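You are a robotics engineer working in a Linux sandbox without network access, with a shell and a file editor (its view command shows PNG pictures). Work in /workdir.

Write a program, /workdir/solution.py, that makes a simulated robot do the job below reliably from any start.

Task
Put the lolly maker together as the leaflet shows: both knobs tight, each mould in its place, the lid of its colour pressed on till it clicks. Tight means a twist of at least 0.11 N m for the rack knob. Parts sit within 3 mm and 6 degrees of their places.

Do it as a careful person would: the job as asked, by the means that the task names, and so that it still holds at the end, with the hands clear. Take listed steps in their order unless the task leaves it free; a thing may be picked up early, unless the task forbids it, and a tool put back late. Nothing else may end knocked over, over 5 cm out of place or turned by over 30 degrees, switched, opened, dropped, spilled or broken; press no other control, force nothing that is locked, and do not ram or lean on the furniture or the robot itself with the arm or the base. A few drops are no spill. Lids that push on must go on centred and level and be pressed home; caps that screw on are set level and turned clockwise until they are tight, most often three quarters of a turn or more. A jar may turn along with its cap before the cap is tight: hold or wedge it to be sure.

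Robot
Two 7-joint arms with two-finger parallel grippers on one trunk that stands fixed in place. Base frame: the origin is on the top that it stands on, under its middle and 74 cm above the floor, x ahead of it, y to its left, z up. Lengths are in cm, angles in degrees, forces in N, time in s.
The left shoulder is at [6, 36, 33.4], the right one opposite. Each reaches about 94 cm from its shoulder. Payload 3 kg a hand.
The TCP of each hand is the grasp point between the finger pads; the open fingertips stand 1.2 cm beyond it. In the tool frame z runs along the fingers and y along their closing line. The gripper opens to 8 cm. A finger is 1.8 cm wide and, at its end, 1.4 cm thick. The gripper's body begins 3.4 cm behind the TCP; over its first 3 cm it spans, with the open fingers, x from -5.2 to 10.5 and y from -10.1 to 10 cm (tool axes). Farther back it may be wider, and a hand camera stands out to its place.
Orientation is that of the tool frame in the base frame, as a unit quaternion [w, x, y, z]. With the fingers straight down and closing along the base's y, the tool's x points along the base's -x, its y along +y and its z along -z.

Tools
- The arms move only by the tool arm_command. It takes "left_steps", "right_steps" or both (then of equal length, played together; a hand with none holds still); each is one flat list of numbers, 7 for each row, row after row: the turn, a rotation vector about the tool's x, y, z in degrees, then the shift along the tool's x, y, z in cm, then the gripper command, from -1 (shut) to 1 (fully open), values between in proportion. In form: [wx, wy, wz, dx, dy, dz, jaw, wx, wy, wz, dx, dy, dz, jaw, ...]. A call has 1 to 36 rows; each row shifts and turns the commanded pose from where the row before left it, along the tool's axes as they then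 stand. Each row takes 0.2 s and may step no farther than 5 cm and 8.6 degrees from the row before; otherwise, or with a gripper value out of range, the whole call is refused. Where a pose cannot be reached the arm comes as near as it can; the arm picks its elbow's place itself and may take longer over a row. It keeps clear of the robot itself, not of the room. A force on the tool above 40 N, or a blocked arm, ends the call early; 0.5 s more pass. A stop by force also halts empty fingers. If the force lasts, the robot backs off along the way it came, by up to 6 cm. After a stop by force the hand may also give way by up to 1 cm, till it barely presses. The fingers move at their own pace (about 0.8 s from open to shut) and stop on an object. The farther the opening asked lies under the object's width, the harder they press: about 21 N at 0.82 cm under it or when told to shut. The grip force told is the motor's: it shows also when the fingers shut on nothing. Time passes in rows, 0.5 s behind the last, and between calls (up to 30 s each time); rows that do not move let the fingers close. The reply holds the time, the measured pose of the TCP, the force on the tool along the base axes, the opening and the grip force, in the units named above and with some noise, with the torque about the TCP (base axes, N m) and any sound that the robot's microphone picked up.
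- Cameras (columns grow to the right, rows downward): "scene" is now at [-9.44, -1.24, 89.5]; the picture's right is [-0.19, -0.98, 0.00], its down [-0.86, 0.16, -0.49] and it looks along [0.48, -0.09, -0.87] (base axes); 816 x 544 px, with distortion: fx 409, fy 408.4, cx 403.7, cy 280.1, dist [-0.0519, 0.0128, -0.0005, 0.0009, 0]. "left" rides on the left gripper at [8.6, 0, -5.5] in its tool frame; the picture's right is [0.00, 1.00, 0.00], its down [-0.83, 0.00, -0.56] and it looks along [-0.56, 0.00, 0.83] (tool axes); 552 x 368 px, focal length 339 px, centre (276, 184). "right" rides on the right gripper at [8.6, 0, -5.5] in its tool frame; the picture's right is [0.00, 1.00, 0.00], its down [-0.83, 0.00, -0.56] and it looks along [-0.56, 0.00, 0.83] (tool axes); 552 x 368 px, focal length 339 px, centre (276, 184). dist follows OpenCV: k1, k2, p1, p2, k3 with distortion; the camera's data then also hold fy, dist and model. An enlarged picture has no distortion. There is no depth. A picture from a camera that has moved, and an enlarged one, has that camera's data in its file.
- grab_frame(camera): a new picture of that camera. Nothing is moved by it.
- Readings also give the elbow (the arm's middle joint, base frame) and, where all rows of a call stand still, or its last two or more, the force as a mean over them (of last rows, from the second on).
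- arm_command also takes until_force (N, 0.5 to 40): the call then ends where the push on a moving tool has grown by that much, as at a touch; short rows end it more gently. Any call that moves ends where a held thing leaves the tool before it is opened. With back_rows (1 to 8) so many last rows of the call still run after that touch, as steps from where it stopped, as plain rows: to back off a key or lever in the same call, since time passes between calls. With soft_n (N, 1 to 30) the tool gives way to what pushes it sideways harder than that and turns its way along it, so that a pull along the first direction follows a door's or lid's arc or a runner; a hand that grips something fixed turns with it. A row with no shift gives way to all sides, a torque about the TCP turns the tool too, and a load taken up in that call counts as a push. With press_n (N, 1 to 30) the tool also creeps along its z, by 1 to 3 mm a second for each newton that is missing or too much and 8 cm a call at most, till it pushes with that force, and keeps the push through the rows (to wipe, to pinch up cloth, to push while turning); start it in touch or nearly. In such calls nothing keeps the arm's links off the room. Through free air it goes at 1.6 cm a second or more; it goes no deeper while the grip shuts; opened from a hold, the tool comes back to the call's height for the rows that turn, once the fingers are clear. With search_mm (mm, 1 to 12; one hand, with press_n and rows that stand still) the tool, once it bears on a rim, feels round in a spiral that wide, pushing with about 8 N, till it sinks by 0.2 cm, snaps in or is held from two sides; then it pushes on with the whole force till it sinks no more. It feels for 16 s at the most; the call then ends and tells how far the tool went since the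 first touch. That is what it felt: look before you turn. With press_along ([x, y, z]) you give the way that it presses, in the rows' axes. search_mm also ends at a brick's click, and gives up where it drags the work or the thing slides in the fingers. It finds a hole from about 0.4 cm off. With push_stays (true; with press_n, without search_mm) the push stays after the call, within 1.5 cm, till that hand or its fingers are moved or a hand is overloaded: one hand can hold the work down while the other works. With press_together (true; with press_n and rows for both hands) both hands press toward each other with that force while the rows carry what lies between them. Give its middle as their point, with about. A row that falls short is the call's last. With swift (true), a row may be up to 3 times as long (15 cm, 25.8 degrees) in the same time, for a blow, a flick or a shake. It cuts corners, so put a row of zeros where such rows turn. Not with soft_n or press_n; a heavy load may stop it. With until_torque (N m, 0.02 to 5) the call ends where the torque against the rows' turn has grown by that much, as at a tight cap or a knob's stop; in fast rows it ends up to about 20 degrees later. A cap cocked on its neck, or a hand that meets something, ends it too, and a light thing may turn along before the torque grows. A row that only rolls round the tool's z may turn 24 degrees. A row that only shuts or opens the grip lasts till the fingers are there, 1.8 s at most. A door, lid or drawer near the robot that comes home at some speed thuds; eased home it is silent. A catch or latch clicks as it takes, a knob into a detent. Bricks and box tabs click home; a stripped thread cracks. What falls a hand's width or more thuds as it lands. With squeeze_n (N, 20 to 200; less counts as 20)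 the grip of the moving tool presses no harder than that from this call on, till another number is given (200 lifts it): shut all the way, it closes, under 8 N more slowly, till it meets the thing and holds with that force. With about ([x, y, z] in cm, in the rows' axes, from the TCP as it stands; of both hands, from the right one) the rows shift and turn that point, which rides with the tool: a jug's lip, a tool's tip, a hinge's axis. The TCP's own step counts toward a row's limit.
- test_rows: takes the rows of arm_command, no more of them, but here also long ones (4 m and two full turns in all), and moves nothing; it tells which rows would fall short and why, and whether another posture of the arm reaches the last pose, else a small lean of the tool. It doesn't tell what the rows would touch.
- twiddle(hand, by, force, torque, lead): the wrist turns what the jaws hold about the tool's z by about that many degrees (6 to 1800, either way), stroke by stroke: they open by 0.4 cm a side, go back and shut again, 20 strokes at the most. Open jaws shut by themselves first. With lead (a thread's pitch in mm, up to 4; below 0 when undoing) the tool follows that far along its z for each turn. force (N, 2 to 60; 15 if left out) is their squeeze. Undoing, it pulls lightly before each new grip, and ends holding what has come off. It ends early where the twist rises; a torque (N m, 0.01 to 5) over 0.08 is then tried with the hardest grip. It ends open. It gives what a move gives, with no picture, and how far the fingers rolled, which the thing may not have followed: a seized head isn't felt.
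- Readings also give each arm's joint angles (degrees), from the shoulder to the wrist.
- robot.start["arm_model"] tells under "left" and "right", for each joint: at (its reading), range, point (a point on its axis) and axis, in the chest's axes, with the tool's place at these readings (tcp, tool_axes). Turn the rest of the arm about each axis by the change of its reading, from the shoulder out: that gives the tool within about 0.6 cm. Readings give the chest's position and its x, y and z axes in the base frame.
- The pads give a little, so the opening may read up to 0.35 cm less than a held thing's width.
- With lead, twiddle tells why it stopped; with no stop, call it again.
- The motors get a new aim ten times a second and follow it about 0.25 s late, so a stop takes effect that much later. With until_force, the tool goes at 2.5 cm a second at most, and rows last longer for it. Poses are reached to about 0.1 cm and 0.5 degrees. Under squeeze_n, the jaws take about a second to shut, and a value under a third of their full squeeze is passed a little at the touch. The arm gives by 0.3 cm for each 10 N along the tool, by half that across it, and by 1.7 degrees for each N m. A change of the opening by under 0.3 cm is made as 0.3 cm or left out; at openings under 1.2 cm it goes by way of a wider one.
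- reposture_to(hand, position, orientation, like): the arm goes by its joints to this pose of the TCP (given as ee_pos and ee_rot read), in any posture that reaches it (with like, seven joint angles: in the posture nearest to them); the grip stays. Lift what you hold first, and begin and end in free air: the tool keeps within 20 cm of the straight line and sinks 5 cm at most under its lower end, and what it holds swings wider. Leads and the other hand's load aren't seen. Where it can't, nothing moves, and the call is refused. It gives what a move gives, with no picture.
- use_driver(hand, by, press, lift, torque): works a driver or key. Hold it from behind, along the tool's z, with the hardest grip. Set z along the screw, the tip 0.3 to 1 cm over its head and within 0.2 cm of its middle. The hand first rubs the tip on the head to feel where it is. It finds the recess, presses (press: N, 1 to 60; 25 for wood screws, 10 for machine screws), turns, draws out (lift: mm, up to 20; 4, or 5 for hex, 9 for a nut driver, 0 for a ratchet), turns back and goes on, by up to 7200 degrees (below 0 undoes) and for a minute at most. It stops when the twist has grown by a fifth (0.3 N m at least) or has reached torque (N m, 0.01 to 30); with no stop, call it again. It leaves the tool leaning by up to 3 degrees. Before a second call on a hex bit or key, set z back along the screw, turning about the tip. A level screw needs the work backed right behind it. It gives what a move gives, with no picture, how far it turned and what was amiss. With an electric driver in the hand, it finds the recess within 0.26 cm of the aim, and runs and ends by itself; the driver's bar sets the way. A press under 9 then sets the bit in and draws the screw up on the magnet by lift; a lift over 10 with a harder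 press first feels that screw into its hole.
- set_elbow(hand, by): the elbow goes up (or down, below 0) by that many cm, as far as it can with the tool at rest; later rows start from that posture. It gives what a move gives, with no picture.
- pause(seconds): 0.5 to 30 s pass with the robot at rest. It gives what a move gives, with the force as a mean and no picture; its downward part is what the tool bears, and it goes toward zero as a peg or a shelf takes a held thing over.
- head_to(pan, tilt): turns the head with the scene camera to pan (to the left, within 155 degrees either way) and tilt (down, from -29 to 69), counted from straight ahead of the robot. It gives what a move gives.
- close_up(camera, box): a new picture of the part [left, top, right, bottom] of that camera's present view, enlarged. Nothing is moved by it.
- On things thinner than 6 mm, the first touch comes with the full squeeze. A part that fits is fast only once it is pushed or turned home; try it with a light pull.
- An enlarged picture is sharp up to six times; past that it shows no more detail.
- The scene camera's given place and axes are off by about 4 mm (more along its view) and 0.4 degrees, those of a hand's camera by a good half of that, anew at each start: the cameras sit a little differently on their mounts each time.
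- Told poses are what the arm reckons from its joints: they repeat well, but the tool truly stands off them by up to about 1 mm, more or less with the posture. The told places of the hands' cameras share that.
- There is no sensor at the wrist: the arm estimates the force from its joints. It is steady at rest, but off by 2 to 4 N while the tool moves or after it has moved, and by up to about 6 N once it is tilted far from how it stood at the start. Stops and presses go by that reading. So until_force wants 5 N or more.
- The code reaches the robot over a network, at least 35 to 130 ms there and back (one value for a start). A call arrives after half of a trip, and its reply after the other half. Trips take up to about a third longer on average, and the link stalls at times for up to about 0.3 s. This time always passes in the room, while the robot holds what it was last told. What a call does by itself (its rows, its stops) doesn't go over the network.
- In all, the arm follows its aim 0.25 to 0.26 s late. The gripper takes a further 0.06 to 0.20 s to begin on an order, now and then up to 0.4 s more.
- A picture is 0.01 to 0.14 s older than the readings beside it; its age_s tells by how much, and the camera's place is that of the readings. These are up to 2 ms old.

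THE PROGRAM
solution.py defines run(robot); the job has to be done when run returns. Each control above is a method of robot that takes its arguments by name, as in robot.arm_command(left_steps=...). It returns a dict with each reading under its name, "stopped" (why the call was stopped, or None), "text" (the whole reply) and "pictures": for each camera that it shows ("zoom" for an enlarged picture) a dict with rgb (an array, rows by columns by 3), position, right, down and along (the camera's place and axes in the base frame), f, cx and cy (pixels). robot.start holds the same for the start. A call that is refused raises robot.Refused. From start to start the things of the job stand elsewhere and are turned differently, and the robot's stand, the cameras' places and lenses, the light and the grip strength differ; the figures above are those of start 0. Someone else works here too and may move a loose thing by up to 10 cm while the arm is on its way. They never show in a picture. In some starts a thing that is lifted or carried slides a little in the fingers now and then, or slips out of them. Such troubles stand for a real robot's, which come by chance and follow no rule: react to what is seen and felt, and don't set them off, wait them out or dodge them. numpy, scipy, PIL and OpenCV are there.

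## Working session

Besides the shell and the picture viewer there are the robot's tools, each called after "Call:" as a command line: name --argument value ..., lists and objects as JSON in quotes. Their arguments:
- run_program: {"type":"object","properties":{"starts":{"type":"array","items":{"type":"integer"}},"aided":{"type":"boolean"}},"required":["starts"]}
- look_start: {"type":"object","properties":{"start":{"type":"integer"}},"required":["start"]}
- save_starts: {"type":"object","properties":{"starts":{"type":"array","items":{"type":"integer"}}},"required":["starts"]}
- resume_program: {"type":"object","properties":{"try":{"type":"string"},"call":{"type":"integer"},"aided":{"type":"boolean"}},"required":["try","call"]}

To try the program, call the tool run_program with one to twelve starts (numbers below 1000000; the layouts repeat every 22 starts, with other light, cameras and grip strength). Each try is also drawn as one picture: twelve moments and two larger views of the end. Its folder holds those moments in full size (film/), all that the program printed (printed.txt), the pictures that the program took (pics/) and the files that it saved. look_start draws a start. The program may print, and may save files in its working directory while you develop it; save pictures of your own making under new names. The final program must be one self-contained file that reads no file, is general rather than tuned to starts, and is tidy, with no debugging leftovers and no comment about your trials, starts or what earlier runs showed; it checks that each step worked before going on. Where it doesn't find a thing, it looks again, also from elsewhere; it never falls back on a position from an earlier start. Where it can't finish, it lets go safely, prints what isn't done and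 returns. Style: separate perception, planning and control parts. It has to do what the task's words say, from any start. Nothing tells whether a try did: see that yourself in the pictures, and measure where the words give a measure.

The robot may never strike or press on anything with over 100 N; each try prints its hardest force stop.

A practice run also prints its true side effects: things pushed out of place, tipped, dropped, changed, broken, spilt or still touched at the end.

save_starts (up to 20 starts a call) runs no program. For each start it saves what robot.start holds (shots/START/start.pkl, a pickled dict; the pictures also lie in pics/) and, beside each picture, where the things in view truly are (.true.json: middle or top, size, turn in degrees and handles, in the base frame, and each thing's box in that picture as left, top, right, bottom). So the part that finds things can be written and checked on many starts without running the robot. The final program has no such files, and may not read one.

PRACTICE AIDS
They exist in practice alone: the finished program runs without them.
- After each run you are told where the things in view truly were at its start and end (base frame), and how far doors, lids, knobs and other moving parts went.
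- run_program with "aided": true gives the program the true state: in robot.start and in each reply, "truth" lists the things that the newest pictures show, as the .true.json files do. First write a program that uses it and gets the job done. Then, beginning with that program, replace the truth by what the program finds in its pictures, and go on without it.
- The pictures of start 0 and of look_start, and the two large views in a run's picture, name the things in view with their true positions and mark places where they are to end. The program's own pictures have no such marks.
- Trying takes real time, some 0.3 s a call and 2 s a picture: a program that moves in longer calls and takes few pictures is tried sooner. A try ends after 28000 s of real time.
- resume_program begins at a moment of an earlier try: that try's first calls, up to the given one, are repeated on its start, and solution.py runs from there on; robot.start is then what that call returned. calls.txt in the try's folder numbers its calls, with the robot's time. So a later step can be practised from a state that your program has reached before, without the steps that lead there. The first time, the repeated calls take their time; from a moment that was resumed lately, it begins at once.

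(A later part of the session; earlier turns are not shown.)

```bash
cd /workdir && cat src/00_base.py src/05_things.py src/15_world.py src/20_kin.py
```

```text
"""Puts the lolly maker together: rack, two knobs, six moulds, six lids.

Lengths are in cm, angles in degrees and forces in N, in the robot's base frame.
The file has five parts: geometry, perception, planning, control and the job.
"""
import copy
import itertools
from dataclasses import dataclass, field, replace
from functools import cached_property

import cv2
import numpy as np
from scipy import ndimage
from scipy.linalg import block_diag
from scipy.spatial.transform import Rotation

# ======================================================================
# Geometry
# ======================================================================

X, Y, Z = np.eye(3)
HANDS = ("left", "right")


class Trouble(Exception):
    """A step did not work; the caller may look again and retry."""


MISHAPS = (Trouble, ValueError, IndexError, cv2.error)    # the latter come of pictures that show too little


def vec(*values):
    return np.array(values, float)


def norm(v):
    return np.linalg.norm(v, axis=-1)


def unit(v):
    return v / np.maximum(norm(v), 1e-9)[..., None]


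def turn(axis, degrees):
    return Rotation.from_rotvec(np.multiply(axis, degrees), degrees=True).as_matrix()


def rotvec(rot):
    return Rotation.from_matrix(rot).as_rotvec(degrees=True)


def angle_between(a, b):
    return np.degrees(np.arccos(np.clip(np.sum(unit(a) * unit(b), -1), -1, 1)))


def swing(a, b):
    """The shortest rotation that takes direction a to direction b."""
    return turn(unit(np.cross(a, b) + 1e-9 * X), angle_between(a, b))


def direction(heading, tilt=90.0):
    """The unit vector that leans from the vertical by tilt, toward heading."""
    return turn(Z, heading) @ turn(Y, tilt) @ Z


def heading_of(v):
    return np.degrees(np.arctan2(v[1], v[0]))


class Pose:
    """A rigid placement: position p and rotation matrix R."""

    def __init__(self, p=(0, 0, 0), R=np.eye(3)):
        self.p, self.R = np.array(p, float), np.array(R, float)

    def __matmul__(self, other):
        return Pose(self.p + self.R @ other.p, self.R @ other.R)

    def __call__(self, points):
        return np.asarray(points) @ self.R.T + self.p

    def local(self, points):
        return (np.asarray(points) - self.p) @ self.R

    def inverse(self):
        return Pose(-self.R.T @ self.p, self.R.T)

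    def shifted(self, by):
        return Pose(self.p + by, self.R)

    @property
    def axis(self):
        return self.R[:, 2]

    @property
    def yaw(self):
        return heading_of(self.R[:, 0])

    @property
    def tilt(self):
        return angle_between(self.axis, Z)


def flat_pose(x, y, z, yaw):
    return Pose((x, y, z), turn(Z, yaw))


def axis_pose(p, axis):
    """The pose with its z along the axis and its y level."""
    return Pose(p, turn(Z, heading_of(axis)) @ turn(Y, angle_between(axis, Z)))


def pointing_down(yaw, pitch=0.0):
    """Tool rotation with the fingers down and the hand's camera looking toward yaw."""
    return turn(Z, yaw) @ np.diag([-1.0, 1.0, -1.0]) @ turn(Y, pitch)


class Solid:
    @cached_property
    def bounds(self):
        corners = self.corners()
        return corners.min(0), corners.max(0)


class Box(Solid):
    def __init__(self, pose, half):
        self.pose, self.half = pose, np.array(half, float)
        self.reach = norm(self.half)

    def moved(self, by):
        return Box(by @ self.pose, self.half)

    def distance(self, points):
        over = np.abs(self.pose.local(points)) - self.half
        return norm(np.maximum(over, 0)) + np.minimum(over.max(-1), 0)

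    def corners(self):
        return self.pose(np.array(list(itertools.product((-1, 1), repeat=3))) * self.half)

    def surface(self, spacing):
        ticks = [np.linspace(-h, h, int(np.ceil(2 * h / spacing)) + 1) for h in self.half]
        grid = np.stack(np.meshgrid(*ticks), -1).reshape(-1, 3)
        return self.pose(grid[(np.abs(grid) > self.half - 1e-6).any(1)])


class Cone(Solid):
    """A truncated cone along its pose's z, from (z0, r0) to (z1, r1)."""

    def __init__(self, pose, z0, r0, z1, r1):
        self.pose, self.ends = pose, (z0, r0, z1, r1)
        self.reach = np.hypot(max(abs(z0), abs(z1)), max(r0, r1))

    def moved(self, by):
        return Cone(by @ self.pose, *self.ends)

    def distance(self, points):
        z0, r0, z1, r1 = self.ends
        q = self.pose.local(points)
        side = norm(q[..., :2]) - np.interp(q[..., 2], (z0, z1), (r0, r1))
        end = np.maximum(z0 - q[..., 2], q[..., 2] - z1)
        return np.hypot(np.maximum(side, 0), np.maximum(end, 0)) + np.minimum(np.maximum(side, end), 0)

    def corners(self, count=24):
        z0, r0, z1, r1 = self.ends
        return self.pose(np.vstack([circle(r0, z0, count), circle(r1, z1, count)]))

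    def surface(self, spacing):
        z0, r0, z1, r1 = self.ends
        rings = np.linspace((r0, z0), (r1, z1), int((z1 - z0) / spacing) + 2)
        return self.pose(np.vstack([circle(r, z, int(7 * r / spacing) + 4) for r, z in rings]))


def circle(radius, z, count, centre=(0, 0)):
    a = np.arange(count) * 2 * np.pi / count
    return np.stack([centre[0] + radius * np.cos(a), centre[1] + radius * np.sin(a), np.full(count, z)], 1)


def box_between(low, high):
    low, high = vec(*low), vec(*high)
    return Box(Pose((low + high) / 2), np.abs(high - low) / 2)


def distance_to(solids, points, limit=12.0):
    """Signed distance from each point to the nearest of the solids, up to the limit."""
    flat = np.reshape(points, (-1, 3))
    best, low, high = np.full(len(flat), float(limit)), flat.min(0), flat.max(0)
    x, y, z = flat.T.copy()
    for solid in solids:
        start, end = solid.bounds[0] - limit, solid.bounds[1] + limit
        if (start < high).all() and (end > low).all():
            near = np.flatnonzero((z < end[2]) & (x > start[0]) & (x < end[0]) & (y > start[1]) & (y < end[1]))
            best[near] = np.minimum(best[near], solid.distance(flat[near]))
    return best.reshape(np.shape(points)[:-1])


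# The gripper, in its tool frame.
CAMERA_AT = vec(8.6, 0, -5.5)
CAMERA_PITCH = 34.16
FINGERTIP = 1.2
EMPTY = 0.12    # an opening under this holds nothing
HAND_BODY = [
    box_between((-2.0, -10.1, -3.4), (2.0, 10.1, -12.0)),
    box_between((-5.2, -1.5, -4.5), (-2.0, 1.5, -8.1)),
    Box(Pose((8.9, 0, -6.75), turn(Y, -CAMERA_PITCH)), (1.2, 1.5, 1.2)),
    Box(Pose((5.1, 0, -8.4), turn(Y, -22)), (3.0, 0.5, 0.5)),
]


def finger_boxes(gap):
    return [box_between((-x, side * (gap / 2 + inner), z0), (x, side * (gap / 2 + outer), z1))
            for side in (-1, 1)
            for x, inner, outer, z0, z1 in ((0.9, 0.0, 1.45, FINGERTIP, -0.6),
                                            (1.0, 0.8, 1.95, -0.75, -1.5),
                                            (1.05, 1.1, 2.55, -1.7, -3.4))]


def hand_boxes(tool, gap, body=True):
    return [box.moved(tool) for box in finger_boxes(gap) + HAND_BODY * body]


# The things of the job, each in its own frame.
HOME = Pose()
COLOURS = ("red", "yellow", "green")
PLATE_TOP, POST_TOP, STUD_TOP, RACK_THICK = 0.8, 4.0, 6.0, 0.8
RACK_TOP = POST_TOP + RACK_THICK
STUDS = [(-10.8, 0.0), (10.8, 0.0)]
SEATS = [(x, y) for y in (2.9, -2.9) for x in (-5.6, 0.0, 5.6)]
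BORE = 1.66
MOULD_HEIGHT, KNOB_HEIGHT, KNOB_CHAMFER, HANDLE_TOP, STICK_END = 6.6, 1.5, 0.3, 3.4, -4.8
TRAY_TOP, TRAY_HALF, TRAY_RIM, HOLDER_TOP = 0.8, vec(13.5, 13.0), 0.8, 5.6
CLUTTER_TOP = HOLDER_TOP + HANDLE_TOP + 0.8
LEAFLET_SIZE, LEAFLET_LEAN = (42.0, 29.7), 30.0
LEAFLET_FACE = Pose((0, 0, 0.5), turn(X, 90 - LEAFLET_LEAN))


def upright_at(x, y):
    return Pose((x, y, 0))


SOLIDS = {
    "mould": [Cone(HOME, 0, 1.29, MOULD_HEIGHT, 1.8)],
    "lid": [Cone(HOME, 0.4, 0.73, HANDLE_TOP, 0.73), Cone(HOME, 0, 2.1, 0.4, 2.1), Cone(HOME, -0.6, 1.42, 0, 1.52),
            box_between((-0.5, -0.2, STICK_END), (0.5, 0.2, -0.6))],
    "knob": [Cone(HOME, KNOB_CHAMFER, 1.31, KNOB_HEIGHT, 1.31), Cone(HOME, 0, 0.75, KNOB_CHAMFER, 1.31)],
    "rack": [box_between((-8.4, -5.4, 0), (8.4, 5.4, RACK_THICK)), box_between((-10.8, -1.2, 0), (10.8, 1.2, RACK_THICK)),
             *(Cone(upright_at(*at), 0, 1.34, RACK_THICK, 1.34) for at in STUDS)],
    "stand": [box_between((-12.5, -5.8, 0), (12.5, 5.8, PLATE_TOP)),
              *(Cone(upright_at(*at), PLATE_TOP, 1.1, POST_TOP, 0.9) for at in STUDS),
              *(Cone(upright_at(*at), POST_TOP, 0.3, STUD_TOP, 0.3) for at in STUDS)],
    "tray": [box_between((*-TRAY_HALF, 0), (*TRAY_HALF, TRAY_TOP))],
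    "holders": [box_between((-10.0, y - 1.6, TRAY_TOP), (10.0, y + 1.6, HOLDER_TOP)) for y in (0.0, 7.5)],
    "leaflet": [box_between((-21.0, 0, -0.4), (21.0, 29.7, 0)).moved(LEAFLET_FACE),
                box_between((-21.0, 0, 0), (21.0, 18.8, 0.5)), box_between((-15.0, 8.0, 0), (15.0, 17.0, 14.0))],
}
SKIN = {kind: np.vstack([solid.surface(0.6) for solid in SOLIDS[kind]]) for kind in ("mould", "lid", "knob", "rack")}
MIDDLE = {"mould": MOULD_HEIGHT / 2, "lid": -0.7, "knob": KNOB_HEIGHT / 2}


@dataclass(eq=False)
class Thing:
    kind: str
    colour: str
    pose: Pose
    views: tuple = ()    # the views in which it was found
    fast: bool = False    # screwed tight, or clicked on

    @property
    def solids(self):
        return [solid.moved(self.pose) for solid in SOLIDS[self.kind]]

    @property
    def centre(self):
        return self.pose((0, 0, MIDDLE.get(self.kind, 0)))

    def at(self, pose):
        return replace(self, pose=pose)

    def __str__(self):
        return f"{self.colour} {self.kind}" if self.colour in COLOURS else self.kind


def solids_of(things):
    return [solid for thing in things for solid in thing.solids]


class World:
    """What is known, at present, about the things on the table."""

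    def __init__(self):
        self.table = self.stand = self.leaflet = None
        self.fixtures = []    # the trays and the holders
        self.loose = []       # the rack and the parts that wait their turn
        self.mounted = []     # what has been put on the stand, in the stand's frame
        self.held = {}        # what each hand holds, in its tool frame
        self.backdrop = []    # the solids that stand for what is behind the table
        self.ceiling = LEAFLET_FACE((0, LEAFLET_SIZE[1], 0))[2] + 0.8    # the arms travel above this height

    def on_stand(self, thing):
        return thing.at(self.stand.pose @ thing.pose)

    @property
    def standing(self):
        """Everything but the loose and the held things."""
        return [thing for thing in (self.leaflet, self.stand) if thing] + self.fixtures + [*map(self.on_stand, self.mounted)]

    def others(self, thing=None):
        return [other for other in self.standing + self.loose if other is not thing]

    def in_hand(self, hand, tool):
        return self.held[hand].at(tool @ self.held[hand].pose)

    def is_on_stand(self, thing):
        return bool((np.abs(self.stand.pose.local(thing.centre))[:2] < SOLIDS["stand"][0].half[:2] + 1).all())

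    def seated(self, kind, seat):
        return next((thing for thing in self.mounted if thing.kind == kind and norm(thing.pose.p - seat.p) < 2), None)

    def count(self, kind, colour=None):
        return sum(thing.kind == kind and colour in (None, thing.colour)
                   for thing in (*self.loose, *self.mounted, *self.held.values()))


# ======================================================================
# Planning: kinematics, clearance and paths
# ======================================================================

class Chain:
    """Kinematics and outline of one arm, on batches of joint angles."""

    EASY = vec(0, 0, 0, 115, 0, 65, -20)

    def __init__(self, model, chest):
        self.at = vec(*model["at"])
        self.low, self.high = np.array(model["range"], float).T
        self.axes = unit(np.array(model["axis"], float))
        self.points = np.array(model["point"], float) + chest
        self.tool = Pose(vec(*model["tcp"]) + chest, Rotation.from_matrix(np.transpose(model["tool_axes"])).as_matrix())
        self.cross = np.array([np.cross(np.eye(3), a) for a in self.axes])
        self.shoulder = self.points[0]
        self.link, self.centres, self.radii = map(np.array, zip(*self._outline()))

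    def _outline(self):
        """Balls that cover the arm, as (link, centre, radius)."""
        p, a = self.points, self.axes
        forearm = a[4] * np.sign(a[4] @ (p[4] - p[3]))
        below_elbow = p[4] - forearm * ((p[4] - p[3]) @ forearm)
        inward = -a[5] * np.sign(a[5][1] * p[0][1])    # the arms are mirror images
        runs = [(0, p[0] * (1, 1, 0) + 5 * Z, p[0] - 12 * Z, 4, 7.5),
                (1, p[1] - 6 * a[1], p[1] + 6 * a[1], 3, 7.0),
                (2, p[1] + 0.3 * (p[2] - p[1]), p[2] + 0.2 * (p[1] - p[2]), 4, 6.8),
                (3, p[3] - 5.5 * a[3], p[3] + 5.5 * a[3], 3, 6.5),
                (4, below_elbow + 3 * forearm, below_elbow + 17 * forearm, 4, 6.5),
                (5, p[4] - 15 * forearm + 4 * inward, p[4] + 7 * inward, 4, 5.5),
                (5, p[4] - 15 * forearm, p[4], 3, 5.3),
                (6, self.tool((0, 0, -23)), self.tool((0, 0, -15)), 3, 5.0),
                (7, self.tool((0, -7, -9.5)), self.tool((0, 7, -9.5)), 4, 4.0),
                (7, self.tool((0, -8.3, -5.3)), self.tool((0, 8.3, -5.3)), 6, 2.9),
                (7, self.tool((-3.8, 0, -6.3)), self.tool((8.9, 0, -6.8)), 2, 2.5),
                (7, self.tool((0, -4.8, -0.7)), self.tool((0, 4.8, -0.7)), 5, 2.1)]
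        return [(link, centre, radius) for link, start, end, count, radius in runs
                for centre in np.linspace(start, end, count)]

    def _motions(self, q):
        """How each link has moved from the model's posture: rotations and shifts."""
        angle = np.radians(np.atleast_2d(q) - self.at)[:, :, None, None]
        own = np.eye(3) + np.sin(angle) * self.cross + (1 - np.cos(angle)) * (self.cross @ self.cross)
        rots, shifts = [np.broadcast_to(np.eye(3), own[:, 0].shape)], [np.zeros((len(own), 3))]
        for i in range(7):
            rots.append(rots[i] @ own[:, i])
            shifts.append(shifts[i] + (rots[i] - rots[i + 1]) @ self.points[i])
        return np.stack(rots, 1), np.stack(shifts, 1)

    def tools(self, q):
        rots, shifts = self._motions(q)
        return rots[:, 7] @ self.tool.p + shifts[:, 7], rots[:, 7] @ self.tool.R

    def pose(self, q):
        p, rot = self.tools(q)
        return Pose(p[0], rot[0])

    def balls(self, q):
        rots, shifts = self._motions(q)
        return np.einsum("nbij,bj->nbi", rots[:, self.link], self.centres) + shifts[:, self.link]

    def margin(self, q):
        """Degrees to the nearest joint limit, or to the stretched elbow."""
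        return np.minimum(np.minimum(q - self.low, self.high - q).min(-1), q[..., 3] - 30)

    def solve(self, p, rot, q, rounds=40, relax=0.25):
        """Inverse kinematics from the seeds q; spare freedom goes into staying off the limits."""
        q = np.array(q, float)
        low, high = self.low + 1.5, self.high - 1.5
        low[3] = 31.0
        for k in range(rounds + 1):
            rots, shifts = self._motions(q)
            tcp = rots[:, 7] @ self.tool.p + shifts[:, 7]
            twist = Rotation.from_matrix(rot @ np.swapaxes(rots[:, 7] @ self.tool.R, 1, 2)).as_rotvec()
            error = np.hstack([(p - tcp) / 30, twist])
            if k == rounds:
                return q, (norm(error[:, :3]) < 0.002) & (norm(twist) < 0.005)
            axes = np.einsum("njab,jb->nja", rots[:, :7], self.axes)
            points = np.einsum("njab,jb->nja", rots[:, :7], self.points) + shifts[:, :7]
            jac = np.concatenate([np.cross(axes, tcp[:, None] - points) / 30, axes], 2)
            room = np.minimum(q - low, high - q)
            give = np.clip(room / 6, 0.15, 1)[:, :, None]
            push = (np.exp((low - q) / 12) - np.exp((q - high) / 12)) + np.radians(self.EASY - q) * 0.08
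            push *= relax * (k < rounds - 6)
            wanted = error - np.einsum("nja,nj->na", jac, push)
            normal = np.swapaxes(jac, 1, 2) @ (give * jac) + 4e-4 * np.eye(6)
            step = (give * jac @ np.linalg.solve(normal, wanted[..., None]))[..., 0] + push
            step /= np.maximum(1, np.abs(step).max(1, keepdims=True) / 0.45)
            q = np.clip(q + np.degrees(step), low, high)

    def shifted(self, q, by):
        """The postures that carry on from q when the tool is shifted, and whether they do."""
        p, rot = self.tools(q)
        after, solved = self.solve(p + by, rot, np.atleast_2d(q), rounds=16, relax=0.03)
        return after, solved & (np.abs(after - q).max(1) < 60)

    def seeds(self, p, rot, now):
        """Starting postures for the inverse kinematics, several for each tool pose."""
        wrist = p - 20.7 * rot[:, :, 2] - self.shoulder
        bearing = np.degrees(np.arctan2(wrist[:, 1], wrist[:, 0])) * self.axes[0][2]
        seeds = [np.tile(now, (len(p), 1))]
        for roll, swung in ((-160, 0), (-45, 0), (70, 0), (-45, 70), (-45, -70)):
            seed = np.tile(vec(0, abs(swung) / 2, swung, 115 + abs(swung) / 2, -swung / 2, 65, roll), (len(p), 1))
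            seed[:, 0] = bearing - swung
            seeds.append(seed)
        return np.stack(seeds, 1)


MAST = [Cone(axis_pose((0, 0, 0), Z), 0, 6.0, 8, 6.0), Cone(axis_pose((0, 0, 0), unit(vec(-0.15, 0, 1))), 0, 5.0, 95, 5.0)]


class Space:
    """What one arm has to keep clear of while the other one stands still."""

    SPARE = vec(3, 3, 3, 3, 3, 1, 1, 0.5)    # for each link, the further room that the robot keeps from the other arm

    def __init__(self, chain, solids, ceiling, other_chain, other_q, load, barred, leeway):
        self.chain, self.solids, self.ceiling, self.barred = chain, list(solids) + MAST, ceiling, barred
        self.other, self.other_arm = other_chain.balls(other_q), other_chain.link < 7
        self.radii = chain.radii - leeway * (chain.link < 2)
        self.spans = (chain.radii[:, None] + other_chain.radii - leeway * (other_chain.link < 2)
                      + np.maximum.outer(self.SPARE[chain.link], self.SPARE[other_chain.link]))
        self.load = np.zeros((0, 4)) if load is None else balls_round(load)

    def rooms(self, q, travelling=True):
        """For each posture, the least room (cm) round the arm and its height over the ceiling.

        When the arm is not travelling, the gripper and its load are left to a finer check.
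        """
        chain, link = self.chain, self.chain.link
        balls, radii, arm, hand = chain.balls(q), self.radii, (link >= 2) & (link < 7), link == 7
        wrist, shoulder, shunned = link >= 5, link <= 2, self.other_arm | travelling
        robot = np.min([self._apart(balls[:, wrist], balls[:, shoulder], radii[wrist, None] + radii[shoulder] - 0.5),
                        self._apart(balls[:, arm], self.other, self.spans[arm]),
                        self._apart(balls[:, hand], self.other[:, shunned], self.spans[hand][:, shunned])], 0)
        balls, radii = balls[:, arm | (hand & travelling)], radii[arm | (hand & travelling)]
        if travelling:
            p, rot = chain.tools(q)
            balls = np.concatenate([balls, p[:, None] + self.load[:, :3] @ np.swapaxes(rot, 1, 2)], 1)
            radii = np.concatenate([radii, self.load[:, 3]])
        room, height = (distance_to(self.solids, balls, 14) - radii).min(1), (balls[..., 2] - radii).min(1)
        return np.array([np.min([room, robot, height], 0), height - self.ceiling * travelling])

    @staticmethod
    def _apart(a, b, spans):
        square = (a * a).sum(-1)[:, :, None] + (b * b).sum(-1)[:, None] - 2 * a @ np.swapaxes(b, 1, 2)
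        return (np.sqrt(np.maximum(square, 0)) - spans).min((1, 2))

    def postures(self, poses, now, travelling=True):
        """Postures for the tool poses: for each, the index of its pose, its joint angles and its cost."""
        chain = self.chain
        p, rot = np.array([pose.p for pose in poses]), np.array([pose.R for pose in poses])
        seeds = chain.seeds(p, rot, now)
        index = np.repeat(np.arange(len(poses)), seeds.shape[1])
        q, solved = chain.solve(p[index], rot[index], seeds.reshape(-1, 7))
        _, distinct = np.unique(np.column_stack([index, np.rint(q / 25)])[solved], axis=0, return_index=True)
        index, q = index[solved][distinct], q[solved][distinct]
        cost = self.cost(q, now, travelling) if len(q) else np.zeros(0)
        usable = np.isfinite(cost)
        return index[usable], q[usable], cost[usable]

    def cost(self, q, now, travelling=True):
        room, margin = self.rooms(q, travelling).min(0), self.chain.margin(q)
        cost = (12 / (margin + 1) + 3 / np.maximum(room, 0.1) + np.abs(q - now) @ vec(1, 1, 1, 1, 1, 1, 0.6) / 400
                + np.maximum(np.abs(q[:, [2, 4]]) - 60, 0).sum(1) / 100
                + np.maximum(np.abs(q[:, 2]) - 100, 0) / 15 + np.maximum(-35 - q[:, 1], 0) / 10
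                + np.maximum(q[:, 0] + q[:, 2] * np.cos(np.radians(q[:, 1])) - 30, 0) / 35
                + sum(10 * (np.abs(q - barred)[:, :5].max(1) < 22) for barred in self.barred))
        return np.where((room > 1.0) & (margin > 2.5), cost, np.inf)

    def path(self, start, goal, wanted=2.5):
        """Waypoints from one posture to another, or None."""
        ends = self.rooms(np.array([start, goal])).T - 0.2

        def is_free(a, b):
            steps = np.linspace(a, b, int(np.abs(b - a).max() / 2.5) + 2)
            eased = [end[:, None] + np.abs(steps - q).max(1) / 12 for end, q in zip(ends, (start, goal))]
            return (self.rooms(steps) >= np.minimum(wanted, np.minimum(*eased))).all()

        if len(self.load):
            route = self._straight(start, goal, is_free)
            if route:
                return route[1:]
        route = [start, goal] if is_free(start, goal) else self._straight(start, goal, is_free)
        route = route or self._explore(start, goal, is_free)
        if route is None:
            return None
        short = [route[0]]
        while len(route) > 1:
            route = route[max(k for k in range(1, len(route)) if k == 1 or is_free(route[0], route[k])):]
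            short.append(route[0])
        return short[1:]

    def _straight(self, start, goal, is_free):
        """Tries to take the tool along the straight line, then along ever higher arches."""
        ends = self.chain.tools(np.array([start, goal]))[0]
        count = int(norm(ends[1] - ends[0]) / 20 + np.abs(goal - start)[:6].max() / 70) + 1
        for rise in (0, 2, 5, 9, 14, 22):
            postures, places = np.linspace(start, goal, count + 1), np.linspace(*ends, count + 1)
            vias, _ = self.chain.shifted(postures, places + rise * Z - self.chain.tools(postures)[0])
            for route in ([start, *vias[1:-1], goal], [start, *vias, goal]):
                if all(is_free(a, b) for a, b in itertools.pairwise(route)):
                    return route
        return None

    def _explore(self, start, goal, is_free):
        """Grows a tree of free moves from both ends until they meet."""
        random = np.random.default_rng(0)
        low = np.maximum(np.minimum(start, goal) - 45, self.chain.low + 4)
        high = np.minimum(np.maximum(start, goal) + 45, self.chain.high - 4)
        trees = [[[start]], [[goal]]]
        for k in range(800):
            grown, waiting = trees[k % 2], trees[1 - k % 2]
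            aim = random.uniform(low, high)
            branch = min(grown, key=lambda b: norm(b[-1] - aim))
            new = branch[-1] + unit(aim - branch[-1]) * min(45, norm(aim - branch[-1]))
            if is_free(branch[-1], new):
                grown.append(branch + [new])
                facing = min(waiting, key=lambda b: norm(b[-1] - new))
                if is_free(new, facing[-1]):
                    return (grown[-1] + facing[::-1])[::1 if k % 2 == 0 else -1]
        return None


def balls_round(thing):
    """Balls (x, y, z, radius) that cover a held thing."""
    if thing.kind == "rack":
        balls = [(x, y, 0.4, 1.4) for x in np.linspace(-7.5, 7.5, 7) for y in np.linspace(-4.5, 4.5, 5)]
        balls += [(*stud, 0.4, 1.5) for stud in STUDS]
    else:
        balls = [(0, 0, z, radius) for z, radius in {"mould": ((1, 1.7), (3.3, 1.8), (5.6, 2.0)), "knob": ((0.75, 1.5),),
                                                     "lid": ((-4.2, 0.8), (-2.5, 0.8), (0.2, 2.1), (2.6, 1.1))}[thing.kind]]
    balls = np.array(balls, float)
    return np.column_stack([thing.pose(balls[:, :3]), balls[:, 3]])


def viewing(target, heading, elevation, distance):
    """The tool pose at which the hand's camera looks down on the target from that distance."""
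    rot = pointing_down(heading, elevation - 90 + CAMERA_PITCH)
    return Pose(target - direction(heading, 90 + elevation) * distance - rot @ CAMERA_AT, rot)


def viewpoints(target, distance, earlier, solids):
    """Tool poses for a look at the target, and a cost for each: clear lines unlike the earlier ones are cheap."""
    ways = [(heading, elevation) for heading in range(0, 360, 30) for elevation in (48, 60, 72, 86)]
    poses = [viewing(target, heading, elevation, distance) for heading, elevation in ways]
    costs = []
    for pose, (_, elevation) in zip(poses, ways):
        eye = pose(CAMERA_AT)
        apart = min([angle_between(eye - target, view.pose.p - target) for view in earlier], default=90)
        costs.append(abs(elevation - 64) / 15 + max(50 - apart, 0) / 8
                     + 8 * hidden_by(solids, target + circle(0.8, 0.5, 4), eye).mean())
    return poses, np.array(costs)
```

```bash
cd /workdir && cat src/25_grips.py src/30_control.py src/32_motion.py
```

```text
# ======================================================================
# Planning: grips and ways to them
# ======================================================================

# What a grip is good for: putting the thing in its place, passing it to the other hand, or only moving it.
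PLACE, PASS, MOVE = "place", "pass", "move"
DETOUR = {PLACE: 2.0, PASS: 6.0, MOVE: 14.0}


@dataclass(eq=False)
class Grip:
    """A way to hold a thing."""
    use: str
    tool: Pose      # in the thing's frame
    width: float
    gap: float      # the opening on the way there
    cost: float
    lean: float = 0.0
    skew: Pose = HOME    # how far the hand comes askew; the pads square the thing up as they close

    @property
    def holds(self):
        """The thing's pose in the closed hand."""
        return self.skew @ self.tool.inverse()


def grips_across(use, site, width, leans, spares, backs=(0.0,), cost=0.0):
    """Grips that close across a thing's axis, at the height site(lean), from all round."""
    return [Grip(use, Pose((0, 0, site(lean)), pointing_down(roll, lean)) @ Pose((0, 0, -back)), width, width + spare,
                 cost + abs(lean) / 14 * (use == PLACE) + (spares[0] - spare) + 2.5 * back, lean)
            for lean in sorted({*leans, *(-lean for lean in leans)})
            for roll in range(0, 360, 15) for spare in spares for back in backs]


def tips_at(height):
    """The site at which the lowest corner of a leaning finger comes down to the height."""
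    return lambda lean: height + FINGERTIP * np.cos(np.radians(lean)) + 0.9 * abs(np.sin(np.radians(lean)))


def grips_along(radius, z, width, gaps, nods=(0,), twists=(0,), cost=1.0):
    """Grips that close along a thing's axis, for a thing that lies in a narrow place."""
    grips = []
    for roll, side, gap, nod, twist in itertools.product(range(0, 360, 15), (-90, 90), gaps, nods, twists):
        square = Pose(direction(roll) * radius + z * Z, turn(Z, roll) @ turn(Y, -90) @ turn(Z, side))
        skew = Pose(R=turn(X, nod) @ turn(Z, twist))
        grips.append(Grip(MOVE, square @ skew, width, gap, cost + (abs(nod) + abs(twist)) / 20 + gaps[0] - gap, skew=skew))
    return grips


SIDEWAYS = (85, 100, 115, 130, 145, 160, 180)
GRIPS = {
    "rack": [Grip(PLACE, Pose((x, y, 0.9), pointing_down(yaw, lean)), 2.68, 4.2, abs(lean) / 7 + (yaw * y < 0), lean)
             for x in (-2.8, 2.8) for y in (-2.9, 2.9) for yaw in (-90, 90) for lean in (0, -10, 10, -20, 20)],
    "knob": [*grips_across(PLACE, tips_at(0.25), 2.62, (0, 8, 16, 26, 36, 48), (2.2, 1.2), (0.0, 0.3)),
             *grips_across(PASS, lambda lean: 0.9, 2.62, SIDEWAYS[:5], (2.2, 1.2), (0.3, 0.7, 1.0))],
    "mould": [*grips_across(PLACE, tips_at(4.5), 3.35, (0, 10, 20, 32), (2.0, 1.1)),
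              *grips_across(PLACE, lambda lean: 5.6, 3.35, (45, 58), (2.0, 1.1), (0.0, 0.3), 4.0),
              *grips_across(PASS, lambda lean: 1.7, 2.8, SIDEWAYS, (2.2, 1.2), (0.1, 0.45)),
              *grips_across(MOVE, lambda lean: 4.0, 3.1, (45, 58, 72, 85), (2.2, 1.2), (0.0, 0.4)),
              *grips_along(1.45, MOULD_HEIGHT / 2, MOULD_HEIGHT, (8.0,))],
    "lid": [*grips_across(PLACE, tips_at(0.95), 1.45, (0, 10, 20, 32), (2.2, 1.2)),
            *grips_across(PASS, lambda lean: -3.2, 0.5, SIDEWAYS, (2.4, 1.4)),
            *grips_across(PASS, lambda lean: -4.2, 0.5, SIDEWAYS, (2.4, 1.4), (0.0, 0.5), 1.0),
            *grips_across(PASS, lambda lean: -2.3, 0.5, SIDEWAYS[:4], (2.4, 1.4), (0.0, 0.6), 1.0),
            *grips_across(PASS, lambda lean: -0.15, 4.2, SIDEWAYS[:3], (1.6, 1.0), cost=4.0),
            *grips_across(MOVE, lambda lean: 2.4, 1.45, (45, 60, 75, 90, 105), (2.0, 1.0), (0.0, 0.5)),
            *grips_along(2.2, -0.1, 1.0, (3.0, 2.4), (0, -12, 12, -24, 24), (0, -20, 20)),
            *grips_along(2.65, -0.05, 0.7, (2.8,), (0, -12, 12, -20, 20), (0, -20, 20), 3.0)],
}
FINGER_POINTS = np.vstack([box.surface(0.7) for box in finger_boxes(1e-3)])
BODY_POINTS = np.vstack([box.surface(1.3) for box in HAND_BODY])
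HAND_POINTS = np.vstack([FINGER_POINTS, BODY_POINTS[BODY_POINTS[:, 2] > -9]])
HAND_SIDES = np.outer(np.sign(HAND_POINTS[:, 1]) * (np.arange(len(HAND_POINTS)) < len(FINGER_POINTS)), Y)


def squeeze_cost(tools, gaps, way, solids, floors):
    """What it costs that the open hand passes near things on its way to each pose; infinite if it would touch."""
    points = np.array([tool(HAND_POINTS + gap / 2 * HAND_SIDES) for tool, gap in zip(tools, gaps)])
    room = np.where(points[..., 2].min(1) > 0.08, 1.0, 0.0)
    for back in (0, 0.7, 1.5, 2.5, 4, 6):
        alive = np.flatnonzero(room > 0.15)
        if len(alive):
            passing = points[alive] + back * way
            room[alive] = (np.minimum(room[alive], distance_to(solids, passing, 1.0).min(1))
                           * (distance_to(floors, passing, 0.5).min(1) > 0.08))
    return np.where(room > 0.15, 1.2 / np.maximum(room, 0.1) - 1.2, np.inf)


def tool_for(held, target):
    """The tool pose that puts a held thing at the target, or a little over it if the fingers would meet the rack."""
    tool = target @ held.pose.inverse()
    lack = RACK_TOP + 0.2 - tool(FINGER_POINTS)[:, 2].min()
    return tool if held.kind == "rack" else tool.shifted(np.clip(lack, 0, 0.7) * Z)


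@dataclass
class Reach:
    """How one hand gets to a pose: it travels to the posture q and goes straight on from there."""
    hand: str
    index: int
    tool: Pose
    gap: float
    way: np.ndarray
    q: np.ndarray
    cost: float
    grip: Grip = None


def cheapest(choices):
    return min((choice for choice in choices if choice), key=lambda choice: choice.cost, default=None)


class Planner:
    """Chooses grips, and poses for putting things down and for passing them from hand to hand."""

    def __init__(self, motion):
        self.motion, self.world, self.arms = motion, motion.world, motion.arms

    def reach(self, hand, tools, gaps, costs, things, way=Z, load=None, other_q=None, extra=None):
        """The cheapest way for a hand to any of the tool poses, or None.

        The hand comes against the direction way, with the load if there is one. The other arm is
        parked, or stands at other_q; extra(reach) gives any further cost of a way.
        """
        floors = [thing for thing in things if thing.kind == "tray" or (thing.kind == "rack" and thing.fast)]
        solids, floors = solids_of(thing for thing in things if thing not in floors), solids_of(floors)
        solids += self.world.backdrop
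        if other_q is not None:
            other = other_hand(hand)
            solids += hand_boxes(self.arms.chains[other].pose(other_q), self.arms.gap(other))
        space = self.motion.space(hand, Motion.PARKED if other_q is None else other_q, load)
        costs = np.array(costs, float)
        for batch in np.array_split(np.arange(len(tools)), len(tools) // 200 + 1) if len(tools) else ():
            costs[batch] += squeeze_cost([tools[k] for k in batch], np.take(gaps, batch), way, solids, floors)
        order, best = [k for k in np.argsort(costs, kind="stable") if np.isfinite(costs[k])], None
        while order and not (best and best.cost < costs[order[0]] + 2.5):
            batch, order = order[:40], order[40:]
            index, q, effort = space.postures([tools[k] for k in batch], self.arms.joints(hand), travelling=False)
            if not len(q):
                continue
            index, (hover, cramp) = np.take(batch, index), self._hover(space, q, way)
            for cost, k, q in sorted(zip(costs[index] + effort + cramp, index, hover), key=lambda entry: entry[0]):
                if cost >= (best.cost if best else np.inf):
                    break
                reach = Reach(hand, k, tools[k], gaps[k], way, q, cost)
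                reach.cost += extra(reach) if extra else 0.0
                best = cheapest([best, np.isfinite(reach.cost) and reach])
        return best

    @staticmethod
    def _hover(space, q, way):
        """Backs each posture away until the arm has room to travel, or as far as it can; and what that costs."""
        hover, cost = q.copy(), np.full(len(q), np.inf)
        lack, follows = np.full(len(q), 5.0), np.ones(len(q), bool)
        for _ in range(7):
            q, solved = space.chain.shifted(q, np.minimum(lack, 5)[:, None] * way)
            (room, height), margin = space.rooms(q), space.chain.margin(q)
            follows &= solved
            lack = np.maximum(2.5 - np.minimum(room, height), 0)
            now = np.where(follows & (room > 1.2) & (margin > 2.5), lack + 8 / (margin + 1), np.inf)
            hover[now < cost], cost = q[now < cost], np.minimum(now, cost)
            if (lack * follows).max() < 0.3:
                break
        return hover, cost

    def pick(self, thing, seat=None, shunned=()):
        """The way to the best grip on a loose thing that is to go to the seat, or just elsewhere; or None."""
        frame = thing.pose if thing.kind == "rack" else axis_pose(thing.pose.p, thing.pose.axis)
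        grips = [grip for grip in GRIPS[thing.kind] if (frame.R @ grip.tool.axis)[2] < -0.62]
        tools = [frame @ grip.tool for grip in grips]
        costs = [grip.cost + DETOUR[grip.use] + (grip.use != PLACE) * angle_between(tool.axis, -Z) / 15
                 + 4 * abs(tool.R[2, 1]) + 3 * sum(norm(tool.R - old.R).max() < 0.4 for old in shunned)
                 for grip, tool in zip(grips, tools)]
        things = self.world.others(thing) + [thing] * (thing.kind != "rack")
        placings = {}

        def placing_cost(hand, grip):
            if grip.use != PLACE or not grip.lean or seat is None:
                return 0.0
            key = hand, grip if thing.kind == "rack" else grip.lean
            if key not in placings:
                placings[key] = self.place(hand, thing.at(grip.holds), seat, grip.width, without=thing)
            return min(placings[key].cost - DETOUR[PLACE] if placings[key] else np.inf, DETOUR[MOVE])

        def along(way):
            skin = thing.pose(SKIN[thing.kind])
            room = distance_to(solids_of(self.world.others(thing)), skin + np.arange(9)[:, None, None] * way, 0.3).min(1)
            cost = 8 * (room.min() < room[0] - 0.3) + 2 * (way[2] < 1) * max(9 - self.world.table.room(thing.centre + 12 * way), 3)
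            return cheapest(self.reach(hand, tools, [grip.gap for grip in grips], np.add(costs, cost), things, way,
                                       extra=lambda reach: placing_cost(reach.hand, grips[reach.index])) for hand in HANDS)

        best = along(Z) or cheapest(along(direction(heading, 35)) for heading in range(0, 360, 60))
        return best and replace(best, grip=grips[best.index])

    def in_the_way(self, thing, limit):
        """The loose things that bar the grip which would serve if the thing lay alone, if it costs less than the limit."""
        alone = copy.copy(self.motion)
        alone.world = copy.copy(self.world)
        alone.world.loose = [thing]
        reach = Planner(alone).pick(thing)
        if not reach or reach.cost > limit:
            return []
        swept = [box for back in (0, 3, 6) for box in hand_boxes(reach.tool.shifted(back * reach.way), reach.gap)]
        rooms = {other: distance_to(swept, other.pose(SKIN[other.kind])).min() for other in self.world.loose if other is not thing}
        return [other for other, room in rooms.items() if room < np.clip(min(rooms.values()) + 0.1, 0.2, 5)]

    def place(self, hand, held, seat, width, without=None):
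        """The way to bring a held thing to its seat on the stand, turned as suits the hand; or None."""
        rolls = (0, 180) if held.kind == "rack" else range(0, 360, 10)
        spares = (1.5,) if held.kind == "rack" else (1.4, 0.8)
        choices = [(tool_for(held, self.world.stand.pose @ seat @ flat_pose(0, 0, 0, roll)), width + spare,
                    spares[0] - spare) for roll in rolls for spare in spares]
        return self.reach(hand, *zip(*choices), self.world.others(without), load=held)

    def free_spots(self, radius, solids):
        """The spots on the table, or else on a tray, that leave room for this radius; the handiest first, with costs."""
        world = self.world
        spots = world.table.grid(3, 8)
        inside = np.max([np.full(len(spots), -99.0)] + [(TRAY_HALF - np.abs(tray.pose.local(spots)[:, :2])).min(1)
                                                        for tray in world.fixtures if tray.kind == "tray"], 0)
        spots[:, 2] = TRAY_TOP * (inside > 0)
        low, high = (distance_to(solids, spots + z * Z, 20) for z in (0.5, 7))
        costs = ((np.maximum(radius + 6 - low, 0) + np.maximum(13 - high, 0)) / 2 + 5 * (inside > 0)
                 + norm(spots - world.stand.pose.p) / 12 + np.maximum(30 - norm(spots), 0) / 3)
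        free = [k for k in np.argsort(costs) if low[k] > radius + 1.5 and abs(inside[k]) > radius + 1 and spots[k, 0] > 12]
        return spots[free], costs[free]

    def set_down(self, hand, held, width):
        """The way to put a held thing on a free spot, upright if the grip allows it; or None."""
        things, skin = self.world.others(), held.pose(SKIN[held.kind])
        solids = solids_of(thing for thing in things if thing.kind != "tray") + MAST + self.world.backdrop
        rots = [(pointing_down(yaw) @ righting, 4 * (stands == (held.kind == "lid"))) for yaw in range(0, 360, 45)
                for stands, righting in ((True, swing(held.pose.axis, -Z)), (False, np.eye(3)))]
        poses = [(Pose(-(rot @ held.centre) * (1, 1, 0) - min((skin @ rot[2]).min(), (FINGER_POINTS @ rot[2]).min() - 0.2) * Z,
                       rot), cost) for rot, cost in rots if rot[2, 2] < -0.5]
        spots, costs = self.free_spots(min(norm(skin - held.centre).max(), 6.0), solids)
        for first in range(0, len(spots), 24):
            choices = [(pose.shifted(spots[k]), width + 1.5, costs[k] + cost)
                       for k in range(len(spots))[first:first + 24:2] for pose, cost in poses
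                       if distance_to(solids, pose(skin[::5]) + spots[k], 2).min() > 1]
            reach = choices and self.reach(hand, *zip(*choices), things, load=held)
            if reach:
                return reach
        return None

    def take_over(self, giver, giver_q):
        """The way for the other hand to take what the giver holds, or None."""
        held = self.world.held[giver]
        thing = held.at(self.arms.chains[giver].pose(giver_q) @ held.pose)
        grips = [grip for grip in GRIPS[thing.kind] if grip.use == PLACE and not grip.lean]
        best = self.reach(other_hand(giver), [thing.pose @ grip.tool for grip in grips], [grip.gap for grip in grips],
                          [grip.cost for grip in grips], self.world.others() + [thing], thing.pose.axis, other_q=giver_q)
        return best and replace(best, grip=grips[best.index])

    def meeting(self, giver):
        """The posture in which the giver offers its thing to the other hand, or None."""
        world, chains, held = self.world, self.arms.chains, self.world.held[giver]
        across = unit(chains[other_hand(giver)].shoulder - chains[giver].shoulder)
        middle = (chains["left"].shoulder + chains["right"].shoulder) / 2 * (1, 1, 0)
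        tools, costs = [], []
        for ahead, aside, height, yaw, pitch in itertools.product((38, 46), (-5, 5), (7, 11, 16), range(0, 360, 30),
                                                                  (0, -20, 20, -40, 40, -60, 60, -80, 80)):
            rot = pointing_down(yaw, pitch)
            axis, place = rot @ held.pose.axis, middle + vec(ahead, aside, world.ceiling + height)
            if axis[2] > -0.1 and axis @ across > 0.6 * norm(axis[:2]):
                tools.append(Pose(place - rot @ held.centre, rot))
                costs.append(height / 5 + (abs(pitch) / 60) ** 2 + (angle_between(axis, Z) / 60) ** 2 - axis @ across
                             + max(12 - world.table.room(place), 0) / 4)
        if not tools:
            return None
        order, offers = np.argsort(costs)[:160], []
        for cost, q in self.motion.choices(giver, [tools[k] for k in order], np.take(costs, order))[:30]:
            found = len(offers) < 5 and self.take_over(giver, q)
            if found:
                offers.append((cost + found.cost, q))
        return min(offers, key=lambda offer: offer[0])[1] if offers else None

    def at_stand(self, hand, at, yaws, gap, **options):
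        """The way for an empty hand, fingers down, to a point of the stand."""
        tools = [self.world.stand.pose @ Pose(at, pointing_down(yaw)) for yaw in yaws]
        return self.reach(hand, tools, [gap] * len(tools), [0.0] * len(tools), self.world.others(), **options)

    def to_knob(self, hand, at, holder_q):
        """The way for a hand to a knob, with room for its wrist to roll, while the other arm holds the stand."""
        chain = self.arms.chains[hand]
        middle = (chain.low[6] + chain.high[6]) / 2
        return self.at_stand(hand, at, range(0, 360, 60), 4.4, other_q=holder_q,
                             extra=lambda reach: (abs(reach.q[6] - middle) / 60) ** 2)

    def to_hold(self, lug, at):
        """The way for one hand to hold the stand by a lug, such that the other can get to the knob; or None."""
        def knob_cost(hold):
            chain = self.arms.chains[hold.hand]
            reach = self.to_knob(other_hand(hold.hand), at, chain.shifted(hold.q, hold.tool.p - chain.pose(hold.q).p)[0][0])
            return reach.cost if reach else np.inf

        leans = (0, 12, 24)
        tools = [self.world.stand.pose @ Pose(lug, pointing_down(180 * (lug[0] > 0), -lean)) for lean in leans]
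        return cheapest(self.reach(hand, tools, [4.2] * len(tools), np.divide(leans, 8), self.world.others(), extra=knob_cost)
                        for hand in HANDS)


# ======================================================================
# Control
# ======================================================================

def other_hand(hand):
    return HANDS[1 - HANDS.index(hand)]


class Arms:
    """Moves the two arms and keeps their latest readings."""

    def __init__(self, robot):
        self.robot, self.reply = robot, robot.start
        chest = vec(*robot.start["chest position"])
        self.chains = {hand: Chain(robot.start["arm_model"][hand], chest) for hand in HANDS}
        self.clicks = 0
        self.jaw = {hand: min(self.gap(hand) / 4 - 1, 1.0) for hand in HANDS}

    def pose(self, hand):
        w, x, y, z = self.reply[f"{hand}_ee_rot"]
        return Pose(self.reply[f"{hand}_ee_pos"], Rotation.from_quat((x, y, z, w)).as_matrix())

    def joints(self, hand):
        return vec(*self.reply[f"{hand}_joint angles"])

    def gap(self, hand):
        return self.reply[f"{hand}_finger_gap"]

    def force(self, hand):
        return vec(*self.reply[f"{hand}_contact_force"])

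    def call(self, name, **arguments):
        """Runs one control and returns why it stopped early, if it did."""
        try:
            reply = getattr(self.robot, name)(**arguments)
        except self.robot.Refused as refusal:
            raise Trouble(f"{name} was refused: {refusal}") from None
        self.reply = reply
        self.clicks += any(sound in str(reply.get("heard")) for sound in ("snap", "click"))
        _T[0] = reply["t"]; _extra = {k: v for k, v in reply.items() if k not in self.robot.start and not any(w in k for w in ("joints allow", "truth", "mean", "stopped", "stops so far"))}  #DEV
        if reply["stopped"] or _extra: log("   ", name, "STOP" if reply["stopped"] else "", (reply["stopped"] or "").split(";")[0], _extra or "")  #DEV
        return reply["stopped"]

    def rows_to(self, hand, goal, step, start=None, turn_step=6.0):
        """Rows along the straight line from the start, or the present pose, to the goal."""
        start = start or self.pose(hand)
        whole_turn, whole_shift = rotvec(start.R.T @ goal.R), goal.p - start.p
        count = int(max(1, np.ceil(norm(whole_shift) / step), np.ceil(norm(whole_turn) / turn_step)))
        return [[*(whole_turn / count), *(whole_shift / count @ start.R @ turn(whole_turn, k / count)), self.jaw[hand]]
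                for k in range(count)]

    def still_rows(self, hand, count):
        return [[0, 0, 0, 0, 0, 0, self.jaw[hand]]] * count

    def rest(self, hand):
        return self.play(hand, self.still_rows(hand, 1))

    def play(self, hand, rows, **options):
        for first in range(0, len(rows), 36):
            steps = [float(value) for row in rows[first:first + 36] for value in row]
            stopped = self.call("arm_command", **{f"{hand}_steps": steps}, **options)
            if stopped:
                return stopped
        return None

    def move(self, hand, goal, step=2.0, **options):
        return self.play(hand, self.rows_to(hand, goal, step), **options)

    def trace(self, hand, poses, step=2.0):
        legs = itertools.pairwise([self.pose(hand), *poses])
        return self.play(hand, [row for start, goal in legs for row in self.rows_to(hand, goal, step, start)])

    def settle(self, hand, goal, within=0.04, degrees=0.2):
        """Trims the pose with small moves until it is the goal."""
        for _ in range(4):
            pose = self.pose(hand)
            if norm(goal.p - pose.p) < within and norm(rotvec(pose.R.T @ goal.R)) < degrees:
                break
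            self.play(hand, self.rows_to(hand, goal, 1.0) + self.still_rows(hand, 1))

    def set_gap(self, hand, gap):
        self.jaw[hand] = float(np.clip(gap / 4 - 1, -1, 1))
        self.rest(hand)

    def take_posture(self, hand, q):
        """Goes by the joints, in pieces short enough to keep to the straight way between two postures."""
        chain, start = self.chains[hand], self.joints(hand)
        pieces = int(np.max(np.abs(q - start) / (35, 30, 45, 35, 60, 45, 120))) + 1
        for before, via in itertools.pairwise(np.linspace(start, q, pieces + 1)):
            pose = chain.pose(via)
            x, y, z, w = Rotation.from_matrix(pose.R).as_quat().tolist()
            try:
                stopped = self.call("reposture_to", hand=hand, position=pose.p.tolist(), orientation=[w, x, y, z],
                                    like=via.tolist())
            except Trouble:
                log("    reposture refused", self.joints(hand), via, str(__import__("sys").exc_info()[1])[-110:])  #DEV
                stopped = self.trace(hand, [chain.pose(step) for step in np.linspace(before, via, 4)[1:]])
            if np.abs(self.joints(hand) - via).max() > 15: log("    posture differs", via, self.joints(hand))  #DEV
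            if stopped:
                return stopped
        return None


class Motion:
    """Takes the arms round the things on the table."""

    PARKED = vec(-30, -15, 0, 105, 0, 88, -20)

    def __init__(self, arms, world):
        self.arms, self.world = arms, world
        self.barred = {hand: [] for hand in HANDS}    # the postures that an arm has failed to get to
        self.leeway = 0.0    # how much nearer than usual the hands may come to the arms' feet

    def space(self, hand, other_q=None, load=None):
        """The room for one arm, with the other one where it is or at other_q."""
        other, chains, world = other_hand(hand), self.arms.chains, self.world
        other_q = self.arms.joints(other) if other_q is None else other_q
        things = world.others()
        if other in world.held:
            things.append(world.held[other].at(chains[other].pose(other_q) @ world.held[other].pose))
        return Space(chains[hand], solids_of(things) + world.backdrop, world.ceiling, chains[other], other_q,
                     load or world.held.get(hand), self.barred[hand], self.leeway)

    def check_grip(self, hand):
        if hand in self.world.held and self.arms.gap(hand) < EMPTY:
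            raise Trouble(f"the {self.world.held.pop(hand)} slipped out of the {hand} hand")

    def go(self, hand, q):
        """Moves one arm to a posture."""
        arms, failure = self.arms, "does not arrive"
        goal = arms.chains[hand].pose(q)
        for _ in range(3):
            path = self.space(hand).path(arms.joints(hand), q)
            if path is None:
                failure = "finds no way"
                break
            stopped = next(filter(None, (arms.take_posture(hand, via) for via in path)), None)
            self.check_grip(hand)
            if stopped and "force" in stopped:
                failure = "met something on its way"
                break
            pose = arms.pose(hand)
            if norm(pose.p - goal.p) < 0.7 and norm(rotvec(pose.R.T @ goal.R)) < 3:
                return
        self.barred[hand].append(q)
        raise Trouble(f"the {hand} arm {failure}")

    def park(self, hand):
        if np.abs(self.arms.joints(hand) - self.PARKED).max() > 8:
            self.go(hand, self.PARKED)

    def choices(self, hand, poses, costs):
        """The cost and posture of each way to any of the tool poses, the cheapest first, with the other arm parked."""
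        index, q, effort = self.space(hand, self.PARKED).postures(poses, self.arms.joints(hand))
        return sorted(zip(np.take(costs, index) + effort, q), key=lambda choice: choice[0])
```

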